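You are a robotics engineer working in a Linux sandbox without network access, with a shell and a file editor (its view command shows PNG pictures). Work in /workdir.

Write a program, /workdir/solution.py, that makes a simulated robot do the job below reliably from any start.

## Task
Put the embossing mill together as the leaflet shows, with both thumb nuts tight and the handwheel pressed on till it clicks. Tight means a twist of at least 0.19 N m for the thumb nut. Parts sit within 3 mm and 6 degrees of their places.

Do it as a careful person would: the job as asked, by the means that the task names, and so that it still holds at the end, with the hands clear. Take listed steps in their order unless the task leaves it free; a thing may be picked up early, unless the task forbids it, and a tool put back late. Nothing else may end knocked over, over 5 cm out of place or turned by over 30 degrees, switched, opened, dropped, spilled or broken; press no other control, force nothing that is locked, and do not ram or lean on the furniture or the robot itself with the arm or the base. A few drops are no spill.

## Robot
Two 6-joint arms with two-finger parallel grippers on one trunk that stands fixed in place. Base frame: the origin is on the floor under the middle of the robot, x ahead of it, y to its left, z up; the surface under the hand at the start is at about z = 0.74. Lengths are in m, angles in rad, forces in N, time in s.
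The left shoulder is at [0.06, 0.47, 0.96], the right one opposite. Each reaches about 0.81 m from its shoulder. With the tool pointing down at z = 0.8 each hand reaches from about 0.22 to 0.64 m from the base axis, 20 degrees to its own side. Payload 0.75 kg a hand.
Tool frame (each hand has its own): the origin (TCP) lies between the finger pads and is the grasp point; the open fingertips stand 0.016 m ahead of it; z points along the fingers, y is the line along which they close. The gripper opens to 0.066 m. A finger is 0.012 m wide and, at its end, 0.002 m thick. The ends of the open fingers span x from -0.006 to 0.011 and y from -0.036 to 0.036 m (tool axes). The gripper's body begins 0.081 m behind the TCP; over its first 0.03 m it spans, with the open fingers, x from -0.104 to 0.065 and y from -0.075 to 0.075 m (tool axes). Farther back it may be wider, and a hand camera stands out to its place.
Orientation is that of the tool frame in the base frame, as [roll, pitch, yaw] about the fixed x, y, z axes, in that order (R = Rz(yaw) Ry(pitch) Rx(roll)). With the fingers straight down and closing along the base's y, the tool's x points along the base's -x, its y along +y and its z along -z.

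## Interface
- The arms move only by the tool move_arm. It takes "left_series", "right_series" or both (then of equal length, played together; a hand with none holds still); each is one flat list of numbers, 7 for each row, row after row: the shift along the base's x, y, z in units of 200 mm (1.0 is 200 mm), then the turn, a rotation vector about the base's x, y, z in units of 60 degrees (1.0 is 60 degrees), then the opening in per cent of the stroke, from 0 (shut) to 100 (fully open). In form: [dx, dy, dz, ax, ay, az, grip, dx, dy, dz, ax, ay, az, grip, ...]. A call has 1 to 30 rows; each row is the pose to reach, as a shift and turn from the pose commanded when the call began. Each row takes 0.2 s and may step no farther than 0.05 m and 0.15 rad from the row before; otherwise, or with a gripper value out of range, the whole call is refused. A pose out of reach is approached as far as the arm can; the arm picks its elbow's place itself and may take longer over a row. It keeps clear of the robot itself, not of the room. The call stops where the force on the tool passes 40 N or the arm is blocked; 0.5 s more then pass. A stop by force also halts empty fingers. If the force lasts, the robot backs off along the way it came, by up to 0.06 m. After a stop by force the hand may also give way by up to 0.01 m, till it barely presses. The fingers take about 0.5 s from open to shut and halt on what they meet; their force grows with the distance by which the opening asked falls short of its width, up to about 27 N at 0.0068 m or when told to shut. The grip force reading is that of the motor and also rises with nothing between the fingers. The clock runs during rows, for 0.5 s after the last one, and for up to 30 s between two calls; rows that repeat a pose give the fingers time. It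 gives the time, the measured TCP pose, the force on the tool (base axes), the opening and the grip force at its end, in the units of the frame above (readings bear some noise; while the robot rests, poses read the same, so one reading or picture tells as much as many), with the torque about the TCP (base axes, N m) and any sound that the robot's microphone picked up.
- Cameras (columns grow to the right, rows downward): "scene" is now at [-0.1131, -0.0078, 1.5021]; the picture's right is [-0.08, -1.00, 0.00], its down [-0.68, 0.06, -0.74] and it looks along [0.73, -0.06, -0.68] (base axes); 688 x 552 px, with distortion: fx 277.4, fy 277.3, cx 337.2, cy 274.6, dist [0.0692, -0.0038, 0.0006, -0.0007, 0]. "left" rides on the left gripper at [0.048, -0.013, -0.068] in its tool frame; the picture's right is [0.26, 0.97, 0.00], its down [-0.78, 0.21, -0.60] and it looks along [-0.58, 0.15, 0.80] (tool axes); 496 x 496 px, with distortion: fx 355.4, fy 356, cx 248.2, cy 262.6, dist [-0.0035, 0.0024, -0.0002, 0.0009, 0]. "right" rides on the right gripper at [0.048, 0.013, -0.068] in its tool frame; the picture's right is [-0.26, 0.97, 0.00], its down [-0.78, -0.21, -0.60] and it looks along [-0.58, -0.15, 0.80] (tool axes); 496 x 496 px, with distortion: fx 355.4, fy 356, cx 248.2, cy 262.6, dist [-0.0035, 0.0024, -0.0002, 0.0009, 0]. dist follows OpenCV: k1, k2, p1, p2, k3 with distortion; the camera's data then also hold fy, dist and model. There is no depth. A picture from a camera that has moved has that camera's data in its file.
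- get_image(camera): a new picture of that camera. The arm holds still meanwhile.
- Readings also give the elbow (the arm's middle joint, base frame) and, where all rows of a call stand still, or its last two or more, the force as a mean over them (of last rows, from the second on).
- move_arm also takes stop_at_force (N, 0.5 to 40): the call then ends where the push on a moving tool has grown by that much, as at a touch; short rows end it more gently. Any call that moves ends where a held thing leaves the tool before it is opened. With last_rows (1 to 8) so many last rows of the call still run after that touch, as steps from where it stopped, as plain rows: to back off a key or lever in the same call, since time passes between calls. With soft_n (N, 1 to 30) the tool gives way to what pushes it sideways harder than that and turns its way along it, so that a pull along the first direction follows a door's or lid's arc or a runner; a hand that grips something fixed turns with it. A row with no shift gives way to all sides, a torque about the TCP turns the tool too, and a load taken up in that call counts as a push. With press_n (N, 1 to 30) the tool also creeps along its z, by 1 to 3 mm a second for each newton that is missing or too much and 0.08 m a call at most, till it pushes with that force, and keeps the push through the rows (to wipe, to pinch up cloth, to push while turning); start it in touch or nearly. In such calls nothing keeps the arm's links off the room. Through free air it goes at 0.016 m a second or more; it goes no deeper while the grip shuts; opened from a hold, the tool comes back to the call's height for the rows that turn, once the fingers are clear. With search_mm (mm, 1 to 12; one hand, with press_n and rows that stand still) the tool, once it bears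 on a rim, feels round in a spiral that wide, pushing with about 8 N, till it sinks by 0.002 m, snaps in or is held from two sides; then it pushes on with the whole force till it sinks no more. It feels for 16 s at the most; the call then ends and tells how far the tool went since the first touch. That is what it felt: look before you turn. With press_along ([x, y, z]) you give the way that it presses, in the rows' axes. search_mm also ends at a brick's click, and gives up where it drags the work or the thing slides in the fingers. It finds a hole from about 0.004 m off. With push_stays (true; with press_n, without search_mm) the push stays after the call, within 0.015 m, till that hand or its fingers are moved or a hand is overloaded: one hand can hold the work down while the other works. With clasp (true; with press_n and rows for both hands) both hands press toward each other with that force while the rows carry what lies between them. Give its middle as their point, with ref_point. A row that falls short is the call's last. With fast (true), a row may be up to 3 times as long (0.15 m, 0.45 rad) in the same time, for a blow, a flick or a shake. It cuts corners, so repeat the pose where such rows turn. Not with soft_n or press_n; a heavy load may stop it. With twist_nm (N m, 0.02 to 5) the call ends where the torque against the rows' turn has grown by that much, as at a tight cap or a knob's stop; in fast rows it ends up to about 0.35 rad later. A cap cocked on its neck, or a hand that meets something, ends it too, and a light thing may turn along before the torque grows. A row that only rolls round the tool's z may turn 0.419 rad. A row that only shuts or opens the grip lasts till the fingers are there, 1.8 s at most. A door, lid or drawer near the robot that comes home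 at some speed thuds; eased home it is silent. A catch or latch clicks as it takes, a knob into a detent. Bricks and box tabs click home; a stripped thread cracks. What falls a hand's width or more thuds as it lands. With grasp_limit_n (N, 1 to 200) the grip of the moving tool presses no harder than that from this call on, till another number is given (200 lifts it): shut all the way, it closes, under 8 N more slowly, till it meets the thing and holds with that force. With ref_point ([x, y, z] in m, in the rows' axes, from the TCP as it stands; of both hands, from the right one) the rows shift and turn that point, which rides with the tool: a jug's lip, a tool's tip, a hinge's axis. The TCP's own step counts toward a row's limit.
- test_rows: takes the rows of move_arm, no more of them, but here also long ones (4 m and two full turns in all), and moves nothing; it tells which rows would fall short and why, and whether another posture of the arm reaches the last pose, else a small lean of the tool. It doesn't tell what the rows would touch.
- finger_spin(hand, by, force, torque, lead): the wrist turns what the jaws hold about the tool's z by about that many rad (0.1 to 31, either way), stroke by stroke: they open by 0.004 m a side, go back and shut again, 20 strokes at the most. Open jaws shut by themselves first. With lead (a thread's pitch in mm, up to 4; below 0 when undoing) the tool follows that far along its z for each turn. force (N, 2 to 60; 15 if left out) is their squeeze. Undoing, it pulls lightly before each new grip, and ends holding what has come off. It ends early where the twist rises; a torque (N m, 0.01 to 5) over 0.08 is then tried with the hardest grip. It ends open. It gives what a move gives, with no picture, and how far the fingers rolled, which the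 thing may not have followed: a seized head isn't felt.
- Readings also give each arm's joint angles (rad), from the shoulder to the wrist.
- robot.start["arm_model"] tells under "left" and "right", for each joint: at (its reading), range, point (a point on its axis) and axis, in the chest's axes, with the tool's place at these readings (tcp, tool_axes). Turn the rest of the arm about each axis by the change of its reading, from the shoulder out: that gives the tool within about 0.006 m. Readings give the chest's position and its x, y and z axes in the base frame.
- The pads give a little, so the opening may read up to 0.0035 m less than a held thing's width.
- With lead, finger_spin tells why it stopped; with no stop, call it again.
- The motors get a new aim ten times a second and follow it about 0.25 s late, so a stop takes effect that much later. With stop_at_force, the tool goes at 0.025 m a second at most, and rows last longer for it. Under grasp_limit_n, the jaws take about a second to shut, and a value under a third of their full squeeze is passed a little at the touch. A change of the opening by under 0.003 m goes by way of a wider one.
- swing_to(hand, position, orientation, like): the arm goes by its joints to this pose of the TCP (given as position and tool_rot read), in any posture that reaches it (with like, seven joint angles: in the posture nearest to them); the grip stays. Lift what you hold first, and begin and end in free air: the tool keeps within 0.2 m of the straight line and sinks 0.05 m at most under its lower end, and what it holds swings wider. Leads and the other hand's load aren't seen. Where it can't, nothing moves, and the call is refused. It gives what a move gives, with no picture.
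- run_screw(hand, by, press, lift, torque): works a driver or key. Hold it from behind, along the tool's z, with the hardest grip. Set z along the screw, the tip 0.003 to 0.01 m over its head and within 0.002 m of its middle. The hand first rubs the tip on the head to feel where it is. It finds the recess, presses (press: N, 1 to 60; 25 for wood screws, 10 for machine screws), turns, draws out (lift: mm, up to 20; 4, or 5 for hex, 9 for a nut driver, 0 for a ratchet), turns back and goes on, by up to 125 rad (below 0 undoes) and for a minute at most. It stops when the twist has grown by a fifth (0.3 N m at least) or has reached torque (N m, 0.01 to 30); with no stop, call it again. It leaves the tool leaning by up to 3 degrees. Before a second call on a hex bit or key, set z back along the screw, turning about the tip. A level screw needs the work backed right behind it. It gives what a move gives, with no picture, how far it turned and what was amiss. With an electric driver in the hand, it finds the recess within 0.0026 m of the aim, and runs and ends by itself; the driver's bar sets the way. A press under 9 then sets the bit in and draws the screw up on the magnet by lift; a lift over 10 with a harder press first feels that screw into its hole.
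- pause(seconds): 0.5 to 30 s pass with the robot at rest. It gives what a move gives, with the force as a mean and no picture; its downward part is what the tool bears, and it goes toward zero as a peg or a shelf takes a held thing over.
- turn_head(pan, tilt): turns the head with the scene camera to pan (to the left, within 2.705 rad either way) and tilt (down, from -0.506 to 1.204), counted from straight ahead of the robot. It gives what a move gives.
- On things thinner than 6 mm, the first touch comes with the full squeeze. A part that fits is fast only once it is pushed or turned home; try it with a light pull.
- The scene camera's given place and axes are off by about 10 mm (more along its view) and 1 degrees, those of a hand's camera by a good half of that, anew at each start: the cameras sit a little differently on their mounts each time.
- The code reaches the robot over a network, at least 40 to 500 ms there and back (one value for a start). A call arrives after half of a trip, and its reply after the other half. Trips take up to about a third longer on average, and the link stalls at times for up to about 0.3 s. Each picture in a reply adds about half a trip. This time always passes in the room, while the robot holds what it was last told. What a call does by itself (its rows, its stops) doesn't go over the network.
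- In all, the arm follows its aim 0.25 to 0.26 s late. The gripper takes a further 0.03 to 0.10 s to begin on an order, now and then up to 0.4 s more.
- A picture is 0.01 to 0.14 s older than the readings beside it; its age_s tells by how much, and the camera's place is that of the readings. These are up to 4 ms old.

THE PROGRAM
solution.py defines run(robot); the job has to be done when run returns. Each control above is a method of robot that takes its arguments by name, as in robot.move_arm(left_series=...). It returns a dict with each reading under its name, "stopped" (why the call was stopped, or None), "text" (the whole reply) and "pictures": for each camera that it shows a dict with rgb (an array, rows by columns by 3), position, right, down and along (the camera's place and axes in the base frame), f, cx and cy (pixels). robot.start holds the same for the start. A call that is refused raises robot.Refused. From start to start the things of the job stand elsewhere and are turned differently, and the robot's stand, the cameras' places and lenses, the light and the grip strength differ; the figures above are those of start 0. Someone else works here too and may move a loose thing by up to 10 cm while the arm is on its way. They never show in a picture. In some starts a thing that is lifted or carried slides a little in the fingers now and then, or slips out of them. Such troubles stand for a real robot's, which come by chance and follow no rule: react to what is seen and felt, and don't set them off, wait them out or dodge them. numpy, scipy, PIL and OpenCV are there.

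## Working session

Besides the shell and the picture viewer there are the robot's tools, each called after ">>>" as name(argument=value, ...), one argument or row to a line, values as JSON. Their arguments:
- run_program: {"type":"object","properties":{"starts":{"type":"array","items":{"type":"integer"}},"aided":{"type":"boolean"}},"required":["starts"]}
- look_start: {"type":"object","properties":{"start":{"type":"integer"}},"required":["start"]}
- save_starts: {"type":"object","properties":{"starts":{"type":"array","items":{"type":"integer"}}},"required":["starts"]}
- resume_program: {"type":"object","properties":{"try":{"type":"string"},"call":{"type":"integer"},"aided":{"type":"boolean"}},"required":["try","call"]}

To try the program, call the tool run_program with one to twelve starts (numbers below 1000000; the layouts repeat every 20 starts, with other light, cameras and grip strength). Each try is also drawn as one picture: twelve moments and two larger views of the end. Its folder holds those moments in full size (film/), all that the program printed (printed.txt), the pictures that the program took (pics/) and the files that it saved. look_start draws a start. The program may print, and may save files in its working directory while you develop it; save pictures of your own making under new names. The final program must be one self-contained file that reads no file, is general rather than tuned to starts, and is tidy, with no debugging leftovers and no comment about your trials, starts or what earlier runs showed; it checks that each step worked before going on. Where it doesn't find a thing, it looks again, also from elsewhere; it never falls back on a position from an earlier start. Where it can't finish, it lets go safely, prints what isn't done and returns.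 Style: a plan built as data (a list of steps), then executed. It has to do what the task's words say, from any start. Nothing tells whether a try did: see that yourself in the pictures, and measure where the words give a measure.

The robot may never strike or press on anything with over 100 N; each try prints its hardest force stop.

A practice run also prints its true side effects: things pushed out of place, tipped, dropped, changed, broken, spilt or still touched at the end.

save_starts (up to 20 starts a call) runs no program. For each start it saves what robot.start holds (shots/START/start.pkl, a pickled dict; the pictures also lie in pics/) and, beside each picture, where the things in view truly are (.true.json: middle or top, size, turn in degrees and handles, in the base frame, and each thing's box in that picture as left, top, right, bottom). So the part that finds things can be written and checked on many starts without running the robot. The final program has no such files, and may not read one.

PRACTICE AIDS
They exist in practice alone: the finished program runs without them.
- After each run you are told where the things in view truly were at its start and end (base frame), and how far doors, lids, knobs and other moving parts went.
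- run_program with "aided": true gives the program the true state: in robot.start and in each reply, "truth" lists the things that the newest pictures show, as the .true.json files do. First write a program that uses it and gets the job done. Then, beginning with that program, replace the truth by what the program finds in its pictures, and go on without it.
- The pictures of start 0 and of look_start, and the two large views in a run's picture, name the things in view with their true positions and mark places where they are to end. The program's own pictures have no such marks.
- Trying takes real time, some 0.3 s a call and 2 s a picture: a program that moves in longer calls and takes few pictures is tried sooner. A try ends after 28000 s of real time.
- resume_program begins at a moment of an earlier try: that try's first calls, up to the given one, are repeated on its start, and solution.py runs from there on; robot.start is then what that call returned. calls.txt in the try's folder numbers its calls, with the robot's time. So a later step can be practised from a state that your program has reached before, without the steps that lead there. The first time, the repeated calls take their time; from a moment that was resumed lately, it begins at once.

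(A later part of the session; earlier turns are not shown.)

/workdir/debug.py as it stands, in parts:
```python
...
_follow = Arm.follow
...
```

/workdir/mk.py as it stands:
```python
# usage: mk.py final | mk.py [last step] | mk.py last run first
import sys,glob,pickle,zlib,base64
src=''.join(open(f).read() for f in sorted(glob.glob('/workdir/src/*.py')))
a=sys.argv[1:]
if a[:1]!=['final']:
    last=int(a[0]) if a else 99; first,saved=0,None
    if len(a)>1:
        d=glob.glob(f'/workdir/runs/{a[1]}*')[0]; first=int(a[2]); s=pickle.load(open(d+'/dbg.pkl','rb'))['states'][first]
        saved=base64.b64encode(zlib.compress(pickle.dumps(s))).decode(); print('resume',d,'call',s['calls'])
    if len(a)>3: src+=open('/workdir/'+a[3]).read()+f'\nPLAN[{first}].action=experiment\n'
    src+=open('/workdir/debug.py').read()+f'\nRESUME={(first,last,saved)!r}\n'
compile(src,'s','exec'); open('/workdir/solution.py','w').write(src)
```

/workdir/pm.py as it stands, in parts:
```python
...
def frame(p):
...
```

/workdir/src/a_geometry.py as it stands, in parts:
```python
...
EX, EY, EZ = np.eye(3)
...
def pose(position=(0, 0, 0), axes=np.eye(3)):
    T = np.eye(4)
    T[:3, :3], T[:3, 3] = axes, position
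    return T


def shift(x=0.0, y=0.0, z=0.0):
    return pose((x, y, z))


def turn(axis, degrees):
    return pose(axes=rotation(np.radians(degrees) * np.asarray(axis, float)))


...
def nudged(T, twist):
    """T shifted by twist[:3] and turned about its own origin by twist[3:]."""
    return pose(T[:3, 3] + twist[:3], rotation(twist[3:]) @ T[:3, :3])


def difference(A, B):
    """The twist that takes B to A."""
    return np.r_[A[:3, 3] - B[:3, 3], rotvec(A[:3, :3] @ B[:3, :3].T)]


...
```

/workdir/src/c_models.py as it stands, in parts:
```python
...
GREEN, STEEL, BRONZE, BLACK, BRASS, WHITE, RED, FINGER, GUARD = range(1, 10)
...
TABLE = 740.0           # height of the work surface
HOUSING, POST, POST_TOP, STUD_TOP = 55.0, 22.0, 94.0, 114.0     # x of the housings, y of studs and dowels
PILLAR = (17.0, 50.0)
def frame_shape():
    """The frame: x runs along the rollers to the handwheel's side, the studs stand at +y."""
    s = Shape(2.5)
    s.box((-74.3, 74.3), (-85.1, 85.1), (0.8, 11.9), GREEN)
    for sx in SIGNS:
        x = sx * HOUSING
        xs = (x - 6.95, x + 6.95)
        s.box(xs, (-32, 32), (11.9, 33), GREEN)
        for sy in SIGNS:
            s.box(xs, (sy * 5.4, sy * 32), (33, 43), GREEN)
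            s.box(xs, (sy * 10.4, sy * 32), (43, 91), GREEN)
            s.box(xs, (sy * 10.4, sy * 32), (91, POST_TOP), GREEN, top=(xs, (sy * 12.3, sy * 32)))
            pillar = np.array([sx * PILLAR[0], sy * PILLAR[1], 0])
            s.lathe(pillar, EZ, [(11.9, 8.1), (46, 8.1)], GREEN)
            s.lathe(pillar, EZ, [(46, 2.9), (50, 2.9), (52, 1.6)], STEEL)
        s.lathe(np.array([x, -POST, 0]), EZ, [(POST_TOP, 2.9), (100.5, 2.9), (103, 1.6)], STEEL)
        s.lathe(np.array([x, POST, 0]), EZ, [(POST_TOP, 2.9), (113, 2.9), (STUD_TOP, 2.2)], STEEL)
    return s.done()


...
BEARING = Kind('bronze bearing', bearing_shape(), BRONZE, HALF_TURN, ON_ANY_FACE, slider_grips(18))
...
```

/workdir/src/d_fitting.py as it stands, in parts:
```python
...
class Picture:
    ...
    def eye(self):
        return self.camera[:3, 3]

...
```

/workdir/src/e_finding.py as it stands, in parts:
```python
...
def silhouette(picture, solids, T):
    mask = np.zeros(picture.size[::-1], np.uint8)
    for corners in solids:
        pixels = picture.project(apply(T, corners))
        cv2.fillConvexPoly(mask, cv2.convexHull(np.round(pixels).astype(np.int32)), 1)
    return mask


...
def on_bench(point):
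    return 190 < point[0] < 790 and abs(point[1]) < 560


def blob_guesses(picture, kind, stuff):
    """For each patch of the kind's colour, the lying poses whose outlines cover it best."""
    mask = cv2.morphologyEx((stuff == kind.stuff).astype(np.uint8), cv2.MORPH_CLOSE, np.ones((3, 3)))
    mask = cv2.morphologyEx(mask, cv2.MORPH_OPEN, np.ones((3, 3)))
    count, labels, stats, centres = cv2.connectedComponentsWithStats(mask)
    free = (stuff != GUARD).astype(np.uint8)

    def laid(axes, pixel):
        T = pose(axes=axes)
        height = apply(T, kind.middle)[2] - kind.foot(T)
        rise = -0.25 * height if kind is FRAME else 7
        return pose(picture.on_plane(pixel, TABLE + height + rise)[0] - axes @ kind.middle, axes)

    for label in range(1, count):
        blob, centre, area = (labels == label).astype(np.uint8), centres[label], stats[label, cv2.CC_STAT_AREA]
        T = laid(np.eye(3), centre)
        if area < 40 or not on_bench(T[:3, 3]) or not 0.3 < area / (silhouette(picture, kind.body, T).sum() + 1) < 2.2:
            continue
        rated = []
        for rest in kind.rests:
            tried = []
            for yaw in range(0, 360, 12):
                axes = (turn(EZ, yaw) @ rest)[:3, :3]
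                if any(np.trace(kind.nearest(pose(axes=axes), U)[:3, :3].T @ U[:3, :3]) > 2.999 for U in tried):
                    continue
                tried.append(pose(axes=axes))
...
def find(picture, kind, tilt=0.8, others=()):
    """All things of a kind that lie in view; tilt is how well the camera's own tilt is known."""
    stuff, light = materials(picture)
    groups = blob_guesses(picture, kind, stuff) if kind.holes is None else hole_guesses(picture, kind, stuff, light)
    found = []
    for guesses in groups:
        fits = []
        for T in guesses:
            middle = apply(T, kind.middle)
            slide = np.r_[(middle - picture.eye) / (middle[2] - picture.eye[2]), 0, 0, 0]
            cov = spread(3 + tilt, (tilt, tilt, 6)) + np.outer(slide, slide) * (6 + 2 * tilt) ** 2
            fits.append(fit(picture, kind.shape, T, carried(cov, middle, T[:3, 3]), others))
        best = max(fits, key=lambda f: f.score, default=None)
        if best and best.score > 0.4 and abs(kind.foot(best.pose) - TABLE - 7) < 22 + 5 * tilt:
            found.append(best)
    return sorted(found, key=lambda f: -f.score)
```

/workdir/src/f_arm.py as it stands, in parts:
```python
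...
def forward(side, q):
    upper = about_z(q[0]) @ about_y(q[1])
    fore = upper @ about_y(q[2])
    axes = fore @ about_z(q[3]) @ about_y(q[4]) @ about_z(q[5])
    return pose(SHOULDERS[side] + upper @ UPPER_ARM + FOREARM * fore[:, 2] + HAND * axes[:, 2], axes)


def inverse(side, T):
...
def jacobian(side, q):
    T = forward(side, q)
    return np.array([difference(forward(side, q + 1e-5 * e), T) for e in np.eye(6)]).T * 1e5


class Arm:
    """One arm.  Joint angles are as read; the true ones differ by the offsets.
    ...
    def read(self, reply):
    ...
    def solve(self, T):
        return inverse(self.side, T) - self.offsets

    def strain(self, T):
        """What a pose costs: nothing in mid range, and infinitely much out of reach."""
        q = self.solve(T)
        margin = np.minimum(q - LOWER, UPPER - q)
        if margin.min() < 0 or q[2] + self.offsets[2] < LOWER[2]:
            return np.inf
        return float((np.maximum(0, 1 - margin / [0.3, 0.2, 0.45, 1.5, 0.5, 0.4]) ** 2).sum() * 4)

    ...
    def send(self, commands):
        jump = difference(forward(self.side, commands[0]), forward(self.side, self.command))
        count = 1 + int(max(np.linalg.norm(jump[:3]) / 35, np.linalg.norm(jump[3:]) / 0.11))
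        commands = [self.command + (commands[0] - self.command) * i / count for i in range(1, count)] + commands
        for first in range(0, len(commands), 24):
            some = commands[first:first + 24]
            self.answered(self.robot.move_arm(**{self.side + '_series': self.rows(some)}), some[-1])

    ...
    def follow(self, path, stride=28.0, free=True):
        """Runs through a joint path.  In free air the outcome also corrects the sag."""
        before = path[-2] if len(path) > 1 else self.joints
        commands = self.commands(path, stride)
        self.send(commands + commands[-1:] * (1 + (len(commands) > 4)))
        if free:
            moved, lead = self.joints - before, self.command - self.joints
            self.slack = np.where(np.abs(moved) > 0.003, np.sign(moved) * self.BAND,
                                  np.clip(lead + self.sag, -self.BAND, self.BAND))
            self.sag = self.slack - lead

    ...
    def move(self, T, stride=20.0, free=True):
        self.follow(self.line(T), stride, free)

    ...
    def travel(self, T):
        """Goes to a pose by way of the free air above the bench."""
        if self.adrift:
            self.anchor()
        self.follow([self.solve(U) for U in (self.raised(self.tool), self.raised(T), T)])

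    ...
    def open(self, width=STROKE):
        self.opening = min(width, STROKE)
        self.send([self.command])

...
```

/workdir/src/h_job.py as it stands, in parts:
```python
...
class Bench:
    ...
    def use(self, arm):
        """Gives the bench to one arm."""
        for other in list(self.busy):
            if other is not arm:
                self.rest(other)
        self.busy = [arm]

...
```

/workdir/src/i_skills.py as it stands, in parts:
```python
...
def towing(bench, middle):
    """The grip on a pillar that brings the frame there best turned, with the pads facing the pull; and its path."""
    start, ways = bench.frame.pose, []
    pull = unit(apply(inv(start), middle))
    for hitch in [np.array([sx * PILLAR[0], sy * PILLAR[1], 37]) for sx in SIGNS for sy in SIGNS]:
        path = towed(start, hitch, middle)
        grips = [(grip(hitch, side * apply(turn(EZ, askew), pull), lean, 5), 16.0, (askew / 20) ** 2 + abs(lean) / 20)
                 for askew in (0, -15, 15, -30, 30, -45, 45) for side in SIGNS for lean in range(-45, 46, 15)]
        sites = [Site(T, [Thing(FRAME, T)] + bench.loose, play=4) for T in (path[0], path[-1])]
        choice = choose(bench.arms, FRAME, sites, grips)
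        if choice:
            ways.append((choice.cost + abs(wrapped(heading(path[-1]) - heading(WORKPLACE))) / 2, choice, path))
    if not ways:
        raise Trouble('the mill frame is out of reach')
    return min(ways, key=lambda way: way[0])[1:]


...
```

```bash
cd /workdir; ls pics | head -50; ls runs/016_start0 runs/016_start0/* | head -40; cat dev.py; cat runs/016_start0/printed.txt | head -90
```

```text
all_left.png
all_scene.png
m.png
m1.png
m2.png
runs/016_start0/calls.txt
runs/016_start0/dbg.pkl
runs/016_start0/film.png
runs/016_start0/printed.txt
runs/016_start0/solution.py

runs/016_start0:
calls.txt
dbg.pkl
film
film.png
pics
printed.txt
solution.py

runs/016_start0/film:
00_273s.png
01_287s.png
02_303s.png
03_303s.png
04_319s.png
05_337s.png
06_356s.png
07_375s.png
08_395s.png
09_395s.png
10_417s.png
11_428s.png

runs/016_start0/pics:
150_left.json
150_left.png
import pickle,json,glob,sys,time
def load_src(*names):
    for f in sorted(glob.glob('/workdir/src/*.py')):
        if not names or f.split('/')[-1][0] in names: exec(compile(open(f).read(),f,'exec'),globals())
load_src()
np.set_printoptions(precision=2,suppress=True,linewidth=170)
def logs(run): return pickle.load(open(glob.glob(f'/workdir/runs/{run}*')[0]+'/log.pkl','rb'))
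def mont(ims,cols=3,size=None,out='/workdir/pics/m.png'):
    if size: ims=[cv2.resize(i,(size,size),interpolation=cv2.INTER_CUBIC if size>i.shape[0] else cv2.INTER_AREA) for i in ims]
    ims=list(ims)
    while len(ims)%cols: ims.append(ims[0]*0)
    cv2.imwrite(out,np.vstack([np.hstack(ims[i:i+cols]) for i in range(0,len(ims),cols)]))
def zoom(rgb,c=None,half=248,size=600,gamma=0.7,pts=(),text=''):
    c=np.array([247.5,247.5] if c is None else c); k=size/(2*half)
    M=np.array([[k,0,size/2-k*c[0]],[0,k,size/2-k*c[1]]])
    im=cv2.warpAffine(np.ascontiguousarray(rgb[:,:,::-1]),M,(size,size),flags=cv2.INTER_CUBIC)
    im=(255*(im/255.)**gamma).astype(np.uint8)
    for P,col in pts:
        for p in np.array(P).reshape(-1,2):
            q=M[:,:2]@p+M[:,2]
            if np.isfinite(q).all() and abs(q).max()<5000: cv2.circle(im,(int(q[0]*16),int(q[1]*16)),14,col,-1,cv2.LINE_AA,4)
    if text: cv2.putText(im,text,(5,18),0,0.55,(0,0,255),2)
    return im
=== step 2 rubber roller: call 118, 0 s real, 1 s cpu
      mv l c119 err [-1.73 -0.72  5.37 -0.72 -1.11  0.17] F [2.3, -1.9, 1.5] w 66.0
      mv r c121 err [ -2.41  -1.77 -11.33  -1.08   0.77  -0.14] F [-4.0, -7.1, -0.5] w 66.3
dq [  0.     4.2    9.47   0.   -13.67   0.  ] sag [ 0.44 19.7  21.21  0.81  1.83  0.24]
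run 0 lead [ 0.9  -9.52 -9.68  5.77  5.73  5.58] err [ 1.88  3.09  0.07  0.6  -0.52  0.25]
run 1 lead [ 1.63 -3.87 -4.59  6.79  4.82  3.27] err [ 1.13  1.08  4.5   0.49 -0.28 -0.16]
run 2 lead [ 3.92 -5.3  -4.2   1.16 -0.05  9.23] err [ 0.84  0.19  3.84  0.31  0.14 -0.02]
run 3 lead [ 0.76 -7.04 -1.95  6.27  3.28  2.16] err [ 0.7   1.49  3.61  0.4  -0.21 -0.18]
run 4 lead [  3.23 -11.91   1.92   3.66  -4.94   4.27] err [ 1.04  0.3   2.16 -0.03  0.14 -0.23]
run 5 lead [  3.07 -12.49   5.51   2.45  -5.64   4.83] err [ 1.05  1.13  2.91  0.12  0.15 -0.2 ]
   down 1 lead [  3.01 -12.3    7.57   2.43  -6.94   4.82] err [ 1.14  1.41  3.62  0.17  0.13 -0.2 ]
   down 2 lead [  2.72 -11.65   1.4    2.34  -4.55   4.82] err [ 0.55  0.51  2.14  0.01  0.21 -0.19]
   down 3 lead [  2.72 -10.8    1.56   2.34  -4.03   4.82] err [ 0.63  0.7   2.63  0.09  0.17 -0.19]
   down 6 lead [ 3.05 -9.28 -0.51  2.43 -2.39  4.81] err [ 0.77  0.53  2.82  0.15  0.14 -0.21]
   down 9 lead [ 2.69 -6.81  1.51  2.31 -3.71  4.8 ] err [ 0.76  1.04  4.72  0.31  0.07 -0.19]
   down 20 lead [ 2.19 -5.25 -1.19  2.86 -3.57  4.76] err [ 0.44  0.68  4.73  0.25  0.07 -0.16]
   wait [ 0.01  0.68  1.43  0.01 -0.83  0.  ]
run 6 lead [ 4.63 -6.55 -2.19  2.91  0.88  4.46] err [ 1.75  0.45  3.78  0.36  0.01 -0.31]
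run 7 lead [ 2.91 -8.15 -2.47  1.19  3.09  2.42] err [ 0.73  1.2   2.86  0.42  0.09 -0.34]
run 8 lead [ 2.04 -5.44 -3.07  4.45  1.4   5.85] err [ 0.75  0.82  4.12  0.36 -0.08 -0.06]
run 9 lead [-0.79 -6.81 -2.97  9.03  1.05 -1.05] err [ 0.16  0.98  3.42  0.18 -0.28 -0.25]
   down 1 lead [-1.07 -6.94 -3.78  7.89 -0.08 -1.04] err [-0.36  0.73  3.1   0.09 -0.17 -0.24]
   down 2 lead [-1.2  -5.93 -3.61  7.84  1.32 -1.04] err [-0.27  1.12  3.69  0.23 -0.23 -0.24]
   down 3 lead [-1.04 -5.52 -8.66  7.9   3.86 -1.03] err [-0.5   0.38  2.41  0.12 -0.18 -0.24]
   down 6 lead [-1.04 -3.34 -4.76  7.91  0.29 -1.01] err [-0.31  0.79  4.71  0.25 -0.24 -0.24]
   down 9 lead [-1.46 -3.46 -8.59  7.76  2.85 -0.99] err [-0.73  0.46  3.52  0.18 -0.2  -0.22]
   down 20 lead [-1.33 -4.33 -1.48  7.78 -1.78 -0.92] err [-0.25  1.36  5.14  0.26 -0.24 -0.22]
   wait [0.03 1.22 0.55 0.   0.86 0.  ]
run 10 lead [ 2.33 -7.14 -7.98  3.67  1.14  5.49] err [ 0.17 -0.45  1.76  0.02  0.12 -0.11]
run 11 lead [ 0.02 -4.83 -3.87  5.82 -0.53  2.74] err [-0.21  0.64  4.21  0.22 -0.1  -0.11]
run 12 lead [ 1.65 -6.2  -5.51  2.86  3.01  5.98] err [ 0.13  0.72  2.99  0.32  0.04 -0.05]
run 13 lead [-0.13 -7.83 -8.23  4.59  2.25  1.81] err [-0.8   0.11  1.33  0.01  0.07 -0.17]
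   back 1 [-0.18  0.86  0.38 -0.08 -2.92  0.  ] lead [ -0.35 -11.49  -9.52   4.17  -0.17   1.21]
   back 2 [-0.08  0.78 -1.64 -0.03 -0.94  0.  ] lead [ -0.85 -14.2   -8.4    3.62   2.31   0.61]
   back 3 [-0.08  1.2  -4.15 -0.02 -5.27  0.  ] lead [ -1.24 -17.43  -6.78   3.11  -1.51   0.01]
   back 4 [ 0.    1.42 -5.58 -0.   -8.67  0.  ] lead [ -1.73 -20.44  -6.25   2.59  -4.42  -0.59]
   back 5 [ 0.11  1.46 -5.27  0.03 -3.93  0.  ] lead [ -2.24 -23.29  -7.46   2.06   0.82  -1.19]
   back 6 [-0.36  0.93 -5.49  0.22 -8.    0.  ] lead [ -2.16 -25.56  -8.15   1.37  -2.75  -1.79]
   back 7 [ -0.43   0.99  -6.97   0.2  -11.53   0.  ] lead [ -2.49 -28.42  -7.56   0.89  -5.78  -2.39]
   back 8 [ -1.04   0.28 -12.24  -0.03  -5.55   0.  ] lead [ -2.28 -30.51  -3.19   0.62   0.7   -2.99]
   back 9 [ -1.04  -0.05 -12.3   -0.03  -5.67   0.  ] lead [ -2.68 -32.98  -4.04   0.12   1.08  -3.59]
   back 10 [ -2.08  -0.25 -12.68   0.33 -12.43   0.  ] lead [ -2.05 -35.57  -4.55  -0.74  -5.17  -4.19]
   back 11 [ -2.09  -1.01 -12.74   0.32 -11.75   0.  ] lead [ -2.44 -37.61  -5.4   -1.23  -3.99  -4.79]
   back 12 [ -2.44  -1.72 -13.15   0.21 -14.72   0.  ] lead [ -2.49 -39.71  -5.88  -1.62  -6.47  -5.39]
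   back 13 [ -5.14  -7.91 -13.75  -0.06  -9.68  -2.  ] lead [ -0.19 -36.32  -6.18  -1.85  -0.93  -3.99]
      mv r c166 err [ 4.35  2.26  9.32  1.02 -1.56  0.19] F [4.4, 2.5, 1.1] w 66.3
      mv l c167 err [  0.01   3.15 -12.48   0.65   0.89   0.05] F [0.6, 0.0, 1.3] w 66.0
dq [  0.     8.94   1.54   2.79 -10.1   -3.93] sag [ 3.4  22.36  0.1   0.09  8.2  -3.63]
run 0 lead [-0.43 -5.41 -0.83  8.88 -4.64 -9.63] err [-1.09 -1.28  0.1  -0.22  0.03 -0.51]
run 1 lead [ 1.38 -5.13 -4.27  8.93 -3.5  -5.59] err [-1.28 -0.46 -0.88 -0.02  0.11  0.1 ]
run 2 lead [ 0.76 -7.7  -6.41  1.73 -1.3  -2.95] err [-1.11  0.92 -2.69  0.29  0.04  0.05]
run 3 lead [ 1.5  -2.86 -7.27  5.13  0.99 -3.57] err [-0.89 -0.38 -0.19 -0.05 -0.15  0.04]
run 4 lead [  4.35  -4.34 -10.63  -1.7    3.02   4.87] err [-1.95 -0.62 -1.78  0.15 -0.19  0.1 ]
run 5 lead [ 3.4  -5.84 -3.56  0.85 -0.03  0.83] err [-0.53 -1.16 -0.62  0.07 -0.27  0.06]
   down 1 lead [ 3.15 -5.54 -3.63  1.4  -1.92  0.05] err [-0.75 -0.85 -0.59  0.12 -0.18  0.07]
   down 2 lead [ 3.18 -4.46 -4.93  1.89 -2.11 -0.72] err [-1.04 -0.75 -0.4   0.13 -0.15  0.05]
   down 3 lead [ 3.35 -5.35 -6.63  0.57  0.34 -1.5 ] err [-1.23 -0.64 -1.29  0.19 -0.16 -0.08]
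   down 6 lead [ 2.94 -8.95 -7.33  2.1  -2.14 -3.83] err [-2.31  0.2  -3.73  0.39  0.19 -0.1 ]
   down 9 lead [ 2.67 -6.07 -6.87  3.17 -1.72 -3.17] err [-1.75 -0.18 -1.96  0.22  0.04 -0.03]
   down 20 lead [ 2.66 -5.48 -5.09  2.4  -3.11 -2.81] err [-1.32 -0.3  -1.09  0.21 -0.03 -0.02]
   wait [ 0.7   0.38  1.04  0.27 -0.13  0.  ]
run 6 lead [ 4.15 -8.43 -1.72  7.07 -0.76 -3.88] err [-1.24 -2.19 -1.75 -0.06 -0.02 -0.05]
run 7 lead [  4.27 -10.68  -9.69  -2.26   4.7    5.02] err [-2.26 -0.37 -4.98  0.27 -0.02  0.07]
run 8 lead [ 2.3  -7.52 -1.39  0.63 -1.52  3.09] err [-0.02 -0.63 -0.95  0.07 -0.23  0.26]
run 9 lead [ 2.2  -3.79 -8.1   6.46  0.52 -6.25] err [-1.63 -0.56 -1.06  0.02 -0.01 -0.11]
   down 1 lead [ 2.   -2.36 -8.43  6.96 -1.18 -7.05] err [-1.76 -0.35 -0.44  0.05  0.02 -0.1 ]
   down 2 lead [ 1.64 -4.77 -9.01  7.5  -2.14 -7.85] err [-2.33  0.23 -2.06  0.17  0.22 -0.09]
   down 3 lead [ 1.53 -3.47 -8.45  8.03 -3.84 -4.65] err [-2.25  0.24 -1.24  0.09  0.22  0.12]
   down 6 lead [ 1.89 -2.91 -7.13  7.79 -2.89 -5.05] err [-1.75 -0.34 -0.45  0.01  0.08  0.06]
   down 9 lead [ 1.85 -6.29 -7.12  7.59 -4.14 -7.47] err [-2.37  0.18 -2.41  0.22  0.29 -0.06]
   down 20 lead [ 1.07 -2.93 -7.98  6.44  0.71 -6.42] err [-1.17 -0.13 -0.47 -0.02 -0.06 -0.06]
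   wait [ 0.53  0.68  1.35  0.16 -0.62  0.  ]
run 10 lead [  2.26 -12.45  -1.75   3.52  -0.33  -2.92] err [-0.9  -0.58 -3.92  0.18  0.05 -0.  ]
run 11 lead [ 4.17 -6.59 -0.36  4.64 -4.63 -3.5 ] err [-0.94 -1.84 -0.38  0.08 -0.08 -0.05]
run 12 lead [  2.74  -6.75 -13.62   3.82   1.42  -0.02] err [-3.39  0.59 -4.37  0.25  0.29  0.12]
run 13 lead [ 1.54 -6.23 -7.87  6.73 -2.29 -3.88] err [-2.11  0.28 -2.52  0.14  0.22  0.11]
   back 1 [ 0.11  0.37 -0.28  0.08 -0.32 -0.  ] lead [ 1.04 -9.4  -8.49  6.15 -2.11 -3.28]
   back 2 [ 0.37  0.78 -1.09  3.2   1.37  3.  ] lead [  0.38 -12.61  -8.58   2.53   0.08   0.32]
   back 3 [ 0.62  0.5  -1.89  2.25 -6.88  1.  ] lead [ -0.28 -15.13  -8.68   2.98  -7.67  -1.08]
   back 4 [ 0.54  0.53 -3.74  0.22 -8.97  1.  ] lead [ -0.59 -17.96  -7.73   4.51  -9.26  -0.48]
   back 5 [ 0.53 -0.07 -5.58 -1.79 -2.28 -0.  ] lead [ -0.99 -20.15  -6.79   6.02  -2.07  -0.88]
   back 6 [ 0.62 -0.15 -5.74 -1.75 -2.19 -4.  ] lead [ -1.48 -22.88  -7.53   5.48  -1.49  -4.28]
   back 7 [ 0.6  -0.5  -5.77 -1.79 -5.65 -0.  ] lead [ -1.85 -25.33  -8.4    5.02  -4.44   0.32]
   back 8 [ 0.55 -0.89 -5.98 -1.77 -5.62 -0.  ] lead [ -2.2  -27.74  -9.09   4.5   -3.91   0.92]
   back 9 [ -0.45  -0.83  -9.73  -1.63 -11.57  -0.  ] lead [ -1.61 -30.6   -6.24   3.86  -9.36   1.52]
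   back 10 [-0.61 -1.26 -9.3  -1.54  0.44 -2.  ] lead [ -1.85 -32.97  -7.57   3.27   3.15   0.12]
   back 11 [-0.48 -2.24 -8.96 -1.51 -7.13  1.  ] lead [ -2.38 -34.79  -8.81   2.74  -3.92   3.72]
   back 12 [ -1.15  -3.12 -12.61  -3.71  -9.3   -6.  ] lead [ -2.11 -36.71  -6.06   4.44  -5.59  -2.68]
   back 13 [ -1.17  -4.29 -13.08  -4.69  -8.69  -7.  ] lead [ -2.49 -38.33  -6.49   4.92  -4.48  -3.08]
END 210 calls, 0 pictures, 49 s real, 1 s cpu
```

View /workdir/start0/pics/000_scene.png

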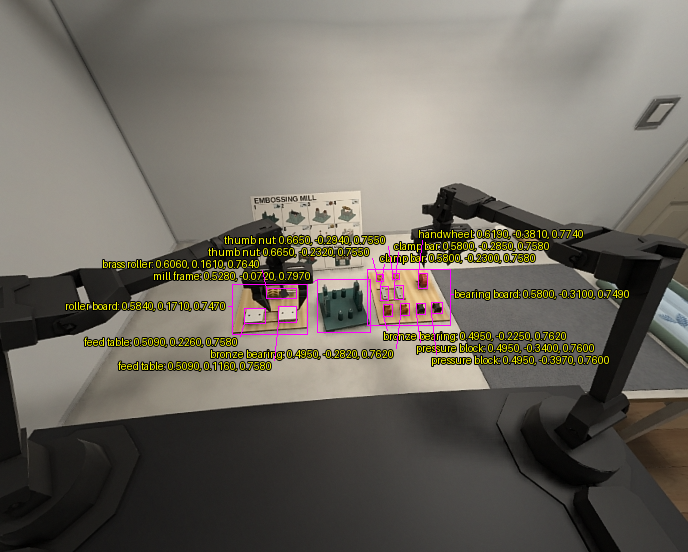

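```bash
cd /workdir; cat > e1.py <<'EOF'

def experiment(bench, step):
    F=bench.frame.pose
    arm,T=bench.arms[0],F@shift(-55,0,125)@BEARING.grips[0][0]
    bench.use(arm); arm.travel(T)
    c=arm.command.copy(); j=arm.joints
    C=forward(arm.side,c)
    up=inverse(arm.side,shift(z=12)@C)
    for k in range(4):
        arm.send([up,up]); arm.send([c,c]); print('AB',(arm.joints-j)*1000)
    for k in range(3):
        arm.send([up,up,(up+c)/2,(up+3*c)/4,(up+7*c)/8,c,c]); print('AB slow',(arm.joints-j)*1000)
    j=arm.joints
    for k in range(1,15):
        arm.send([c+np.array([0,0,0,0,0,1e-3])*k]); print('roll',k,(arm.joints-j)*1000, arm.reply['right_tool_rot'])
    c=arm.command.copy(); j=arm.joints
    for k in range(1,15):
        arm.send([c+np.array([0,0,0,0,1e-3,0])*k]); print('pitch',k,(arm.joints-j)*1000)
    for k in list(range(13,6,-1))+list(range(8,15)):
        arm.send([c+np.array([0,0,0,0,1e-3,0])*k]); print('pitch',k,(arm.joints-j)*1000)
    c=arm.command.copy(); j=arm.joints
    for k in range(1,9):
        arm.send([c+np.array([1,1,1,1,1,1])*1e-5*k]); print('tiny',k,(arm.joints-j)*1000)
    print(arm.reply['text'])
EOF
python3 mk.py 2 013 2 e1.py
```

```text
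resume /workdir/runs/013_start0 call 118
```

>>> resume_program(
  try="013_start0",
  call=118,
)

```text
start 0: the program ran to its end; ended at 349 s after 64 calls; force stops 0; side effects: none; picture: runs/017_start0/film.png
truly, at the start (base frame, m): mill frame middle [0.528, -0.072, 0.797], turned -82.0 degrees; rubber roller middle [0.676, 0.172, 0.764], turned -180.0 degrees; brass roller middle [0.606, 0.161, 0.764], turned -180.0 degrees; bronze bearing middle [0.495, -0.225, 0.762], turned -90.0 degrees; pressure block middle [0.495, -0.34, 0.76], turned -90.0 degrees; clamp bar middle [0.58, -0.23, 0.758], turned -90.0 degrees; feed table middle [0.509, 0.226, 0.758], turned -90.0 degrees; bronze bearing middle [0.495, -0.282, 0.762], turned -90.0 degrees; pressure block middle [0.495, -0.397, 0.76], turned -90.0 degrees; clamp bar middle [0.58, -0.285, 0.758], turned -90.0 degrees; feed table middle [0.509, 0.116, 0.758], turned -90.0 degrees; thumb nut middle [0.665, -0.232, 0.755], turned 90.0 degrees; thumb nut middle [0.665, -0.294, 0.755], turned 90.0 degrees; handwheel middle [0.619, -0.381, 0.774], turned 0.0 degrees; bearing board middle [0.58, -0.31, 0.749], turned -90.0 degrees; roller board middle [0.584, 0.171, 0.747], turned -90.0 degrees
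truly, at the end (base frame, m): mill frame middle [0.322, -0.023, 0.797], turned -54.0 degrees; rubber roller middle [0.676, 0.172, 0.764], turned -180.0 degrees; brass roller middle [0.606, 0.161, 0.764], turned -180.0 degrees; feed table middle [0.509, 0.226, 0.758], turned -90.0 degrees; bronze bearing middle [0.495, -0.282, 0.762], turned -90.0 degrees; clamp bar middle [0.58, -0.285, 0.758], turned -90.0 degrees; feed table middle [0.509, 0.116, 0.758], turned -90.0 degrees; thumb nut middle [0.665, -0.232, 0.755], turned 90.0 degrees; thumb nut middle [0.665, -0.294, 0.755], turned 90.0 degrees; handwheel middle [0.619, -0.381, 0.774], turned 0.0 degrees; roller board middle [0.584, 0.171, 0.747], turned -90.0 degrees
 3 [ 0.3   0.38  0.96 -0.62 -0.23  0.  ]
pitch 4 [ 0.24  0.46  1.16 -0.65 -0.1   0.  ]
pitch 5 [ 0.23  0.35 -1.68 -0.66 14.11  0.  ]
pitch 6 [ 0.21  0.38 -1.41 -0.67 10.34  0.  ]
pitch 7 [ 0.18  0.11 -1.58 -0.68  7.31  0.  ]
pitch 8 [ 0.33  0.24 -1.48 -0.63  7.34  0.  ]
pitch 9 [ 0.33  0.41 -1.47 -0.63  7.27  0.  ]
pitch 10 [ 0.25  0.69  0.04 -0.65  4.69  0.  ]
pitch 11 [ 0.42  0.06 -1.75 -0.59 21.2   0.  ]
pitch 12 [ 0.42  0.57 -3.02 -0.61 22.59  0.  ]
pitch 13 [ 0.41  0.62 -3.48 -0.6  22.16  0.  ]
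pitch 14 [ 0.48  1.19 -4.53 -0.6  22.73  0.  ]
pitch 13 [ 0.48  1.36 -4.51 -0.6  22.66  0.  ]
pitch 12 [ 0.42  1.26 -4.33 -0.63 22.87  0.  ]
pitch 11 [ 0.34  1.4  -4.59 -0.65 22.57  0.  ]
pitch 10 [ 0.39  1.65 -5.26 -0.6  22.84  0.  ]
pitch 9 [ 0.46  2.15 -5.6  -0.58 12.28  0.  ]
pitch 8 [ 0.39  2.4  -5.39 -0.61 12.35  0.  ]
pitch 7 [ 0.39  2.57 -5.37 -0.61 12.28  0.  ]
pitch 8 [ 0.47  2.78 -5.07 -0.59 12.44  0.  ]
pitch 9 [ 0.4   2.21 -4.02 -0.59 11.87  0.  ]
pitch 10 [ 0.48  2.42 -3.73 -0.57 12.03  0.  ]
pitch 11 [ 0.48  2.59 -3.71 -0.57 11.97  0.  ]
pitch 12 [ 0.56  2.63 -3.43 -0.55 12.2   0.  ]
pitch 13 [ 0.57  2.44 -2.07 -0.53 11.72  0.  ]
pitch 14 [ 0.65  2.48 -1.79 -0.5  11.95  0.  ]
tiny 1 [-0.06 -0.16  0.99 -0.04 -1.03  0.  ]
tiny 2 [ 0.02 -0.59  2.14  0.01 -1.58  0.  ]
tiny 3 [-0.05 -0.51  2.34 -0.02 -1.44  0.  ]
tiny 4 [-0.26 -0.57  2.44 -0.1  -1.33  0.  ]
tiny 5 [-0.33 -0.49  2.63 -0.13 -1.19  0.  ]
tiny 6 [-0.25 -0.68  3.35 -0.09 -1.35  0.  ]
tiny 7 [-0.25 -0.51  3.36 -0.1  -1.42  0.  ]
tiny 8 [-0.32 -0.43  3.56 -0.13 -1.29  0.  ]
t: 348.6
left_position: [0.2904, 0.3324, 0.9809]
left_tool_rot: [3.123, 0.024, 2.594]
left_contact_force: [0.9, -1.6, 1.3]
left_mean force: [-0.12, -0.17, -0.06]
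left_wrist_torque: [0.04, 0.02, 0.0]
left_grip_width: 0.066
left_grasp_force: 0.0
left_joint angles: [0.553, -0.276, 0.0, 2.131, -0.019, 1.262, 0.01]
left_elbow: [0.0418, 0.484, 1.2658]
right_position: [0.2716, 0.0149, 0.8904]
right_tool_rot: [-3.101, 0.037, 0.605]
right_contact_force: [1.7, 1.6, 0.6]
right_mean force: [0.98, 1.8, 0.48]
right_wrist_torque: [0.0, 0.07, 0.0]
right_grip_width: 0.0663
right_grasp_force: 0.1
right_joint angles: [1.14, 0.695, 0.0, 1.087, 0.054, 1.37, -2.62]
right_elbow: [0.1596, -0.2516, 1.1531]
right joints allow a turn about the tool's z of: [5.585, -0.349]
chest position: [-0.0001, 0.0, 0.96]
chest axes: [[1.0, 0.0, 0.0], [0.0, 1.0, 0.0], [0.0, 0.0, 1.0]]
head pan, tilt: [-0.082, 0.745]
END 182 calls, 0 pictures, 27 s real, 1 s cpu
```

```bash
cd /workdir; head -30 runs/017_start0/printed.txt
```

```text
=== step 2 rubber roller: call 118, 0 s real, 1 s cpu
      mv l c119 err [-1.81 -0.59  5.38 -0.73 -1.04  0.23] F [2.3, -1.8, 1.5] w 66.0
      mv r c121 err [ -1.94  -1.15 -11.46  -0.83   0.65  -0.21] F [-1.9, -4.4, 0.2] w 66.3
AB [ 0.41  0.08 -8.98  0.15  3.98  0.  ]
AB [  0.19  -0.12 -10.29   0.06   4.7    0.  ]
AB [ -0.6    2.35 -17.46   1.76   3.82   0.  ]
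AB [ -0.37   2.78 -18.29   1.83   6.75  -1.  ]
AB slow [ -0.32   3.23 -20.34   1.87   7.48  -1.  ]
AB slow [-0.43  3.59 -8.83  1.83  1.86 -1.  ]
AB slow [ -0.53   3.03 -11.85   1.8    4.12  -1.  ]
roll 1 [-0.06  0.42  0.24 -0.03  0.01  0.  ] [-3.091, 0.021, 0.614]
roll 2 [ 0.02  0.62  0.54 -0.01  0.17  0.  ] [-3.091, 0.021, 0.614]
roll 3 [ 0.29  0.87  0.74  0.11 -0.67  0.  ] [-3.091, 0.023, 0.614]
roll 4 [ 0.37  1.08  1.03  0.13 -0.5   0.  ] [-3.091, 0.023, 0.614]
roll 5 [ 0.32  0.92  2.03  0.09 -1.53  0.  ] [-3.091, 0.023, 0.614]
roll 6 [ 0.4   1.12  2.33  0.11 -1.36  0.  ] [-3.091, 0.023, 0.614]
roll 7 [ 0.33  0.73  3.4   0.1  -2.    0.  ] [-3.093, 0.023, 0.614]
roll 8 [ 0.41  0.93  3.69  0.13 -1.84  0.  ] [-3.093, 0.025, 0.614]
roll 9 [ 0.41  1.1   3.71  0.12 -1.91  0.  ] [-3.093, 0.025, 0.614]
roll 10 [ 1.05  1.53  5.9  -1.65 -4.95  8.  ] [-3.093, 0.025, 0.606]
roll 11 [ 0.98  1.31  6.99 -1.65 -5.65  8.  ] [-3.093, 0.025, 0.606]
roll 12 [ 0.97  1.63  6.52 -1.63 -5.25  8.  ] [-3.093, 0.025, 0.606]
roll 13 [ 1.11  1.59  6.6  -1.58 -5.16  8.  ] [-3.093, 0.025, 0.606]
roll 14 [ 1.11  1.77  6.62 -1.58 -5.22  8.  ] [-3.093, 0.025, 0.606]
pitch 1 [ 0.15  0.37 -0.05 -0.68 -0.23  0.  ]
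pitch 2 [ 0.23  0.41  0.23 -0.66 -0.01  0.  ]
pitch 3 [ 0.3   0.38  0.96 -0.62 -0.23  0.  ]
pitch 4 [ 0.24  0.46  1.16 -0.65 -0.1   0.  ]
pitch 5 [ 0.23  0.35 -1.68 -0.66 14.11  0.  ]
pitch 6 [ 0.21  0.38 -1.41 -0.67 10.34  0.  ]
```

```bash
cd /workdir; python3 - <<'EOF'
import re
def sub(f,a,b,n=1):
    s=open(f).read(); assert s.count(a)>=1,(f,a); open(f,'w').write(s.replace(a,b) if n==0 else s.replace(a,b,n))
f='src/c_models.py'
sub(f,'55.0, 22.0, 94.0, 114.0','55.0, 22.0, 96.0, 114.0')
sub(f,'(0.8, 11.9), GREEN','(2.8, 13.9), GREEN')
sub(f,'(11.9, 33), GREEN','(13.9, 35), GREEN')
sub(f,'(33, 43), GREEN','(35, 45), GREEN')
sub(f,'(43, 91), GREEN','(45, 93), GREEN')
sub(f,'(91, POST_TOP)','(93, POST_TOP)')
sub(f,'[(11.9, 8.1), (46, 8.1)]','[(13.9, 8.1), (48, 8.1)]')
sub(f,'[(46, 2.9), (50, 2.9), (52, 1.6)]','[(48, 2.9), (52, 2.9), (54, 1.6)]')
sub(f,'(100.5, 2.9), (103, 1.6)','(102.5, 2.9), (105, 1.6)')
sub('src/i_skills.py','PILLAR[1], 37]','PILLAR[1], 39]')
f='src/e_finding.py'
sub(f,"""    mask = cv2.morphologyEx((stuff == kind.stuff).astype(np.uint8), cv2.MORPH_CLOSE, np.ones((3, 3)))
""","""    mask = np.isin(stuff, (BRONZE, BRASS) if kind.stuff in (BRONZE, BRASS) else kind.stuff)
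    mask = cv2.morphologyEx(mask.astype(np.uint8), cv2.MORPH_CLOSE, np.ones((3, 3)))
""")
sub(f,"""        if area < 40 or not on_bench(T[:3, 3]) or not 0.3 < area / (silhouette(picture, kind.body, T).sum() + 1) < 2.2:
""","""        if (area < 40 or not on_bench(T[:3, 3]) or (stuff[blob > 0] == kind.stuff).mean() < 0.3
                or not 0.3 < area / (silhouette(picture, kind.body, T).sum() + 1) < 2.2):
""")
sub(f,"best = max(fits, key=lambda f: f.score, default=None)","best = max(fits, key=lambda f: f.score + 0.1 * (f.pose[2, 2] > 0.9), default=None)")
f='src/f_arm.py'
sub(f,"""            self.slack = np.where(np.abs(moved) > 0.003, np.sign(moved) * self.BAND,
                                  np.clip(lead + self.sag, -self.BAND, self.BAND))
""","""            sliding = moved * np.sign(path[-1] - before) > 0.002 + self.BAND / 2
            self.slack = np.where(sliding, np.sign(moved) * self.BAND, np.clip(lead + self.sag, -self.BAND, self.BAND))
""")
EOF
cat > e1.py <<'EOF'

def experiment(bench, step):
    rng=np.random.default_rng(0)
    F=bench.frame.pose
    def settle2(self,T,J_w,gain,tol=0.5,tries=8):
        weight = np.zeros((6, 6)); weight[:3, :3], weight[3:, 3:] = np.eye(3) - 0.8 * np.outer(EZ, EZ), 25 * np.eye(3)
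        for k in range(tries):
            miss = weight @ difference(T, self.tool)
            if np.linalg.norm(miss[:2]) < tol and np.linalg.norm(miss)<0.9: return k
            J = weight @ jacobian(self.side, self.joints + self.offsets)
            step = np.linalg.solve(J.T @ J + np.diag(np.array(J_w)**2*30.), J.T @ miss)
            if gain==0: _follow(self,[self.joints + step * (np.abs(step) > 0.0003)])
            else:
                self.send([self.command+gain*step]); self.slack=np.clip(self.command-self.joints+self.sag,-self.BAND,self.BAND); self.sag=self.slack-(self.command-self.joints)
        return tries
    Arm.follow=_follow
    for arm,T0 in ((bench.arms[0],F@shift(-55,0,135)@BEARING.grips[0][0]),(bench.arms[1],F@shift(55,0,135)@BEARING.grips[0][0]@turn(EZ,180))):
        if arm.strain(T0)==np.inf: T0=T0@turn(EZ,180)
        bench.use(arm); arm.travel(T0)
        for name,w,g in (('old',[2,14,4.5,2.5,2.5,3],0),('nowrist',[2,20,4.5,12,14,4],0),('plain',[2,20,4.5,12,14,4],1.0),('plainall',[2,14,4.5,4,4,3],0.8)):
            res=[]
            for k in range(7):
                T=nudged(T0,rng.normal(size=6)*[2,2,2,.005,.005,.005])
                arm.move(shift(z=15)@T); arm.move(T,stride=8); e0=difference(arm.tool,T)
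                n=settle2(arm,T,w,g); e1=difference(arm.tool,T)
                arm.move(shift(z=-4.5)@arm.tool,stride=3,free=False); e2=difference(arm.tool,shift(z=-4.5)@T)
                res.append([np.hypot(*e0[:2]),e0[2],n,np.hypot(*e1[:2]),e1[2],np.hypot(*e2[:2]),e2[2]])
            res=np.array(res); print(arm.side,name,'rms',np.sqrt((res**2).mean(0)),'n',res[:,2],'final',res[:,5])
EOF
python3 mk.py 2 013 2 e1.py
```

```text
resume /workdir/runs/013_start0 call 118
```

>>> resume_program(
  try="013_start0",
  call=118,
)

```text
start 0: the program ran to its end; ended at 541 s after 213 calls; force stops 0; side effects: none; picture: runs/018_start0/film.png
truly, at the start (base frame, m): mill frame middle [0.528, -0.072, 0.797], turned -82.0 degrees; rubber roller middle [0.676, 0.172, 0.764], turned -180.0 degrees; brass roller middle [0.606, 0.161, 0.764], turned -180.0 degrees; bronze bearing middle [0.495, -0.225, 0.762], turned -90.0 degrees; pressure block middle [0.495, -0.34, 0.76], turned -90.0 degrees; clamp bar middle [0.58, -0.23, 0.758], turned -90.0 degrees; feed table middle [0.509, 0.226, 0.758], turned -90.0 degrees; bronze bearing middle [0.495, -0.282, 0.762], turned -90.0 degrees; pressure block middle [0.495, -0.397, 0.76], turned -90.0 degrees; clamp bar middle [0.58, -0.285, 0.758], turned -90.0 degrees; feed table middle [0.509, 0.116, 0.758], turned -90.0 degrees; thumb nut middle [0.665, -0.232, 0.755], turned 90.0 degrees; thumb nut middle [0.665, -0.294, 0.755], turned 90.0 degrees; handwheel middle [0.619, -0.381, 0.774], turned 0.0 degrees; bearing board middle [0.58, -0.31, 0.749], turned -90.0 degrees; roller board middle [0.584, 0.171, 0.747], turned -90.0 degrees
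truly, at the end (base frame, m): mill frame middle [0.322, -0.023, 0.797], turned -54.0 degrees; rubber roller middle [0.676, 0.172, 0.764], turned -180.0 degrees; brass roller middle [0.606, 0.161, 0.764], turned -180.0 degrees; bronze bearing middle [0.495, -0.225, 0.762], turned -90.0 degrees; pressure block middle [0.495, -0.34, 0.76], turned -90.0 degrees; clamp bar middle [0.58, -0.23, 0.758], turned -90.0 degrees; feed table middle [0.509, 0.226, 0.758], turned -90.0 degrees; bronze bearing middle [0.495, -0.282, 0.762], turned -90.0 degrees; pressure block middle [0.495, -0.397, 0.76], turned -90.0 degrees; clamp bar middle [0.58, -0.285, 0.758], turned -90.0 degrees; feed table middle [0.509, 0.116, 0.758], turned -90.0 degrees; thumb nut middle [0.665, -0.232, 0.755], turned 90.0 degrees; thumb nut middle [0.665, -0.294, 0.755], turned 90.0 degrees; handwheel middle [0.619, -0.381, 0.774], turned 0.0 degrees; bearing board middle [0.58, -0.31, 0.749], turned -90.0 degrees; roller board middle [0.584, 0.171, 0.747], turned -90.0 degrees
=== step 2 rubber roller: call 118, 0 s real, 1 s cpu
right old rms [1.86 3.09 5.11 0.56 0.94 0.83 2.61] n [4. 1. 8. 8. 1. 1. 6.] final [0.73 0.43 0.71 0.56 0.78 0.64 1.51]
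right nowrist rms [1.58 2.86 4.68 0.42 0.68 1.44 2.54] n [8. 1. 2. 5. 7. 3. 1.] final [2.03 1.91 0.46 0.74 1.36 1.86 0.83]
right plain rms [2.03 3.46 4.75 0.58 0.99 0.98 1.38] n [6. 3. 2. 2. 5. 8. 4.] final [0.55 0.47 0.78 1.12 1.56 1.28 0.56]
right plainall rms [2.05 3.41 5.78 0.98 0.64 1.55 2.59] n [2. 2. 8. 3. 5. 8. 8.] final [0.94 1.01 2.22 1.12 0.76 0.61 2.78]
Traceback (most recent call last):
  File "solution.py", line 1723, in run
    _run(Spy(robot))
    ~~~~^^^^^^^^^^^^
  File "solution.py", line 1615, in run
    step.action(bench, step)
    ~~~~~~~~~~~^^^^^^^^^^^^^
  File "solution.py", line 1719, in action
    old(b, step)
    ~~~^^^^^^^^^
  File "solution.py", line 1639, in experiment
    arm.move(shift(z=15)@T); arm.move(T,stride=8); e0=difference(arm.tool,T)
    ~~~~~~~~^^^^^^^^^^^^^^^
  File "solution.py", line 901, in move
    self.follow(self.line(T), stride, free)
                ~~~~~~~~~^^^
  File "solution.py", line 897, in line
    raise Trouble(f'the {self.side} arm cannot reach that far')
<run_path>.Trouble: the left arm cannot reach that far

END 331 calls, 0 pictures, 169 s real, 2 s cpu
```

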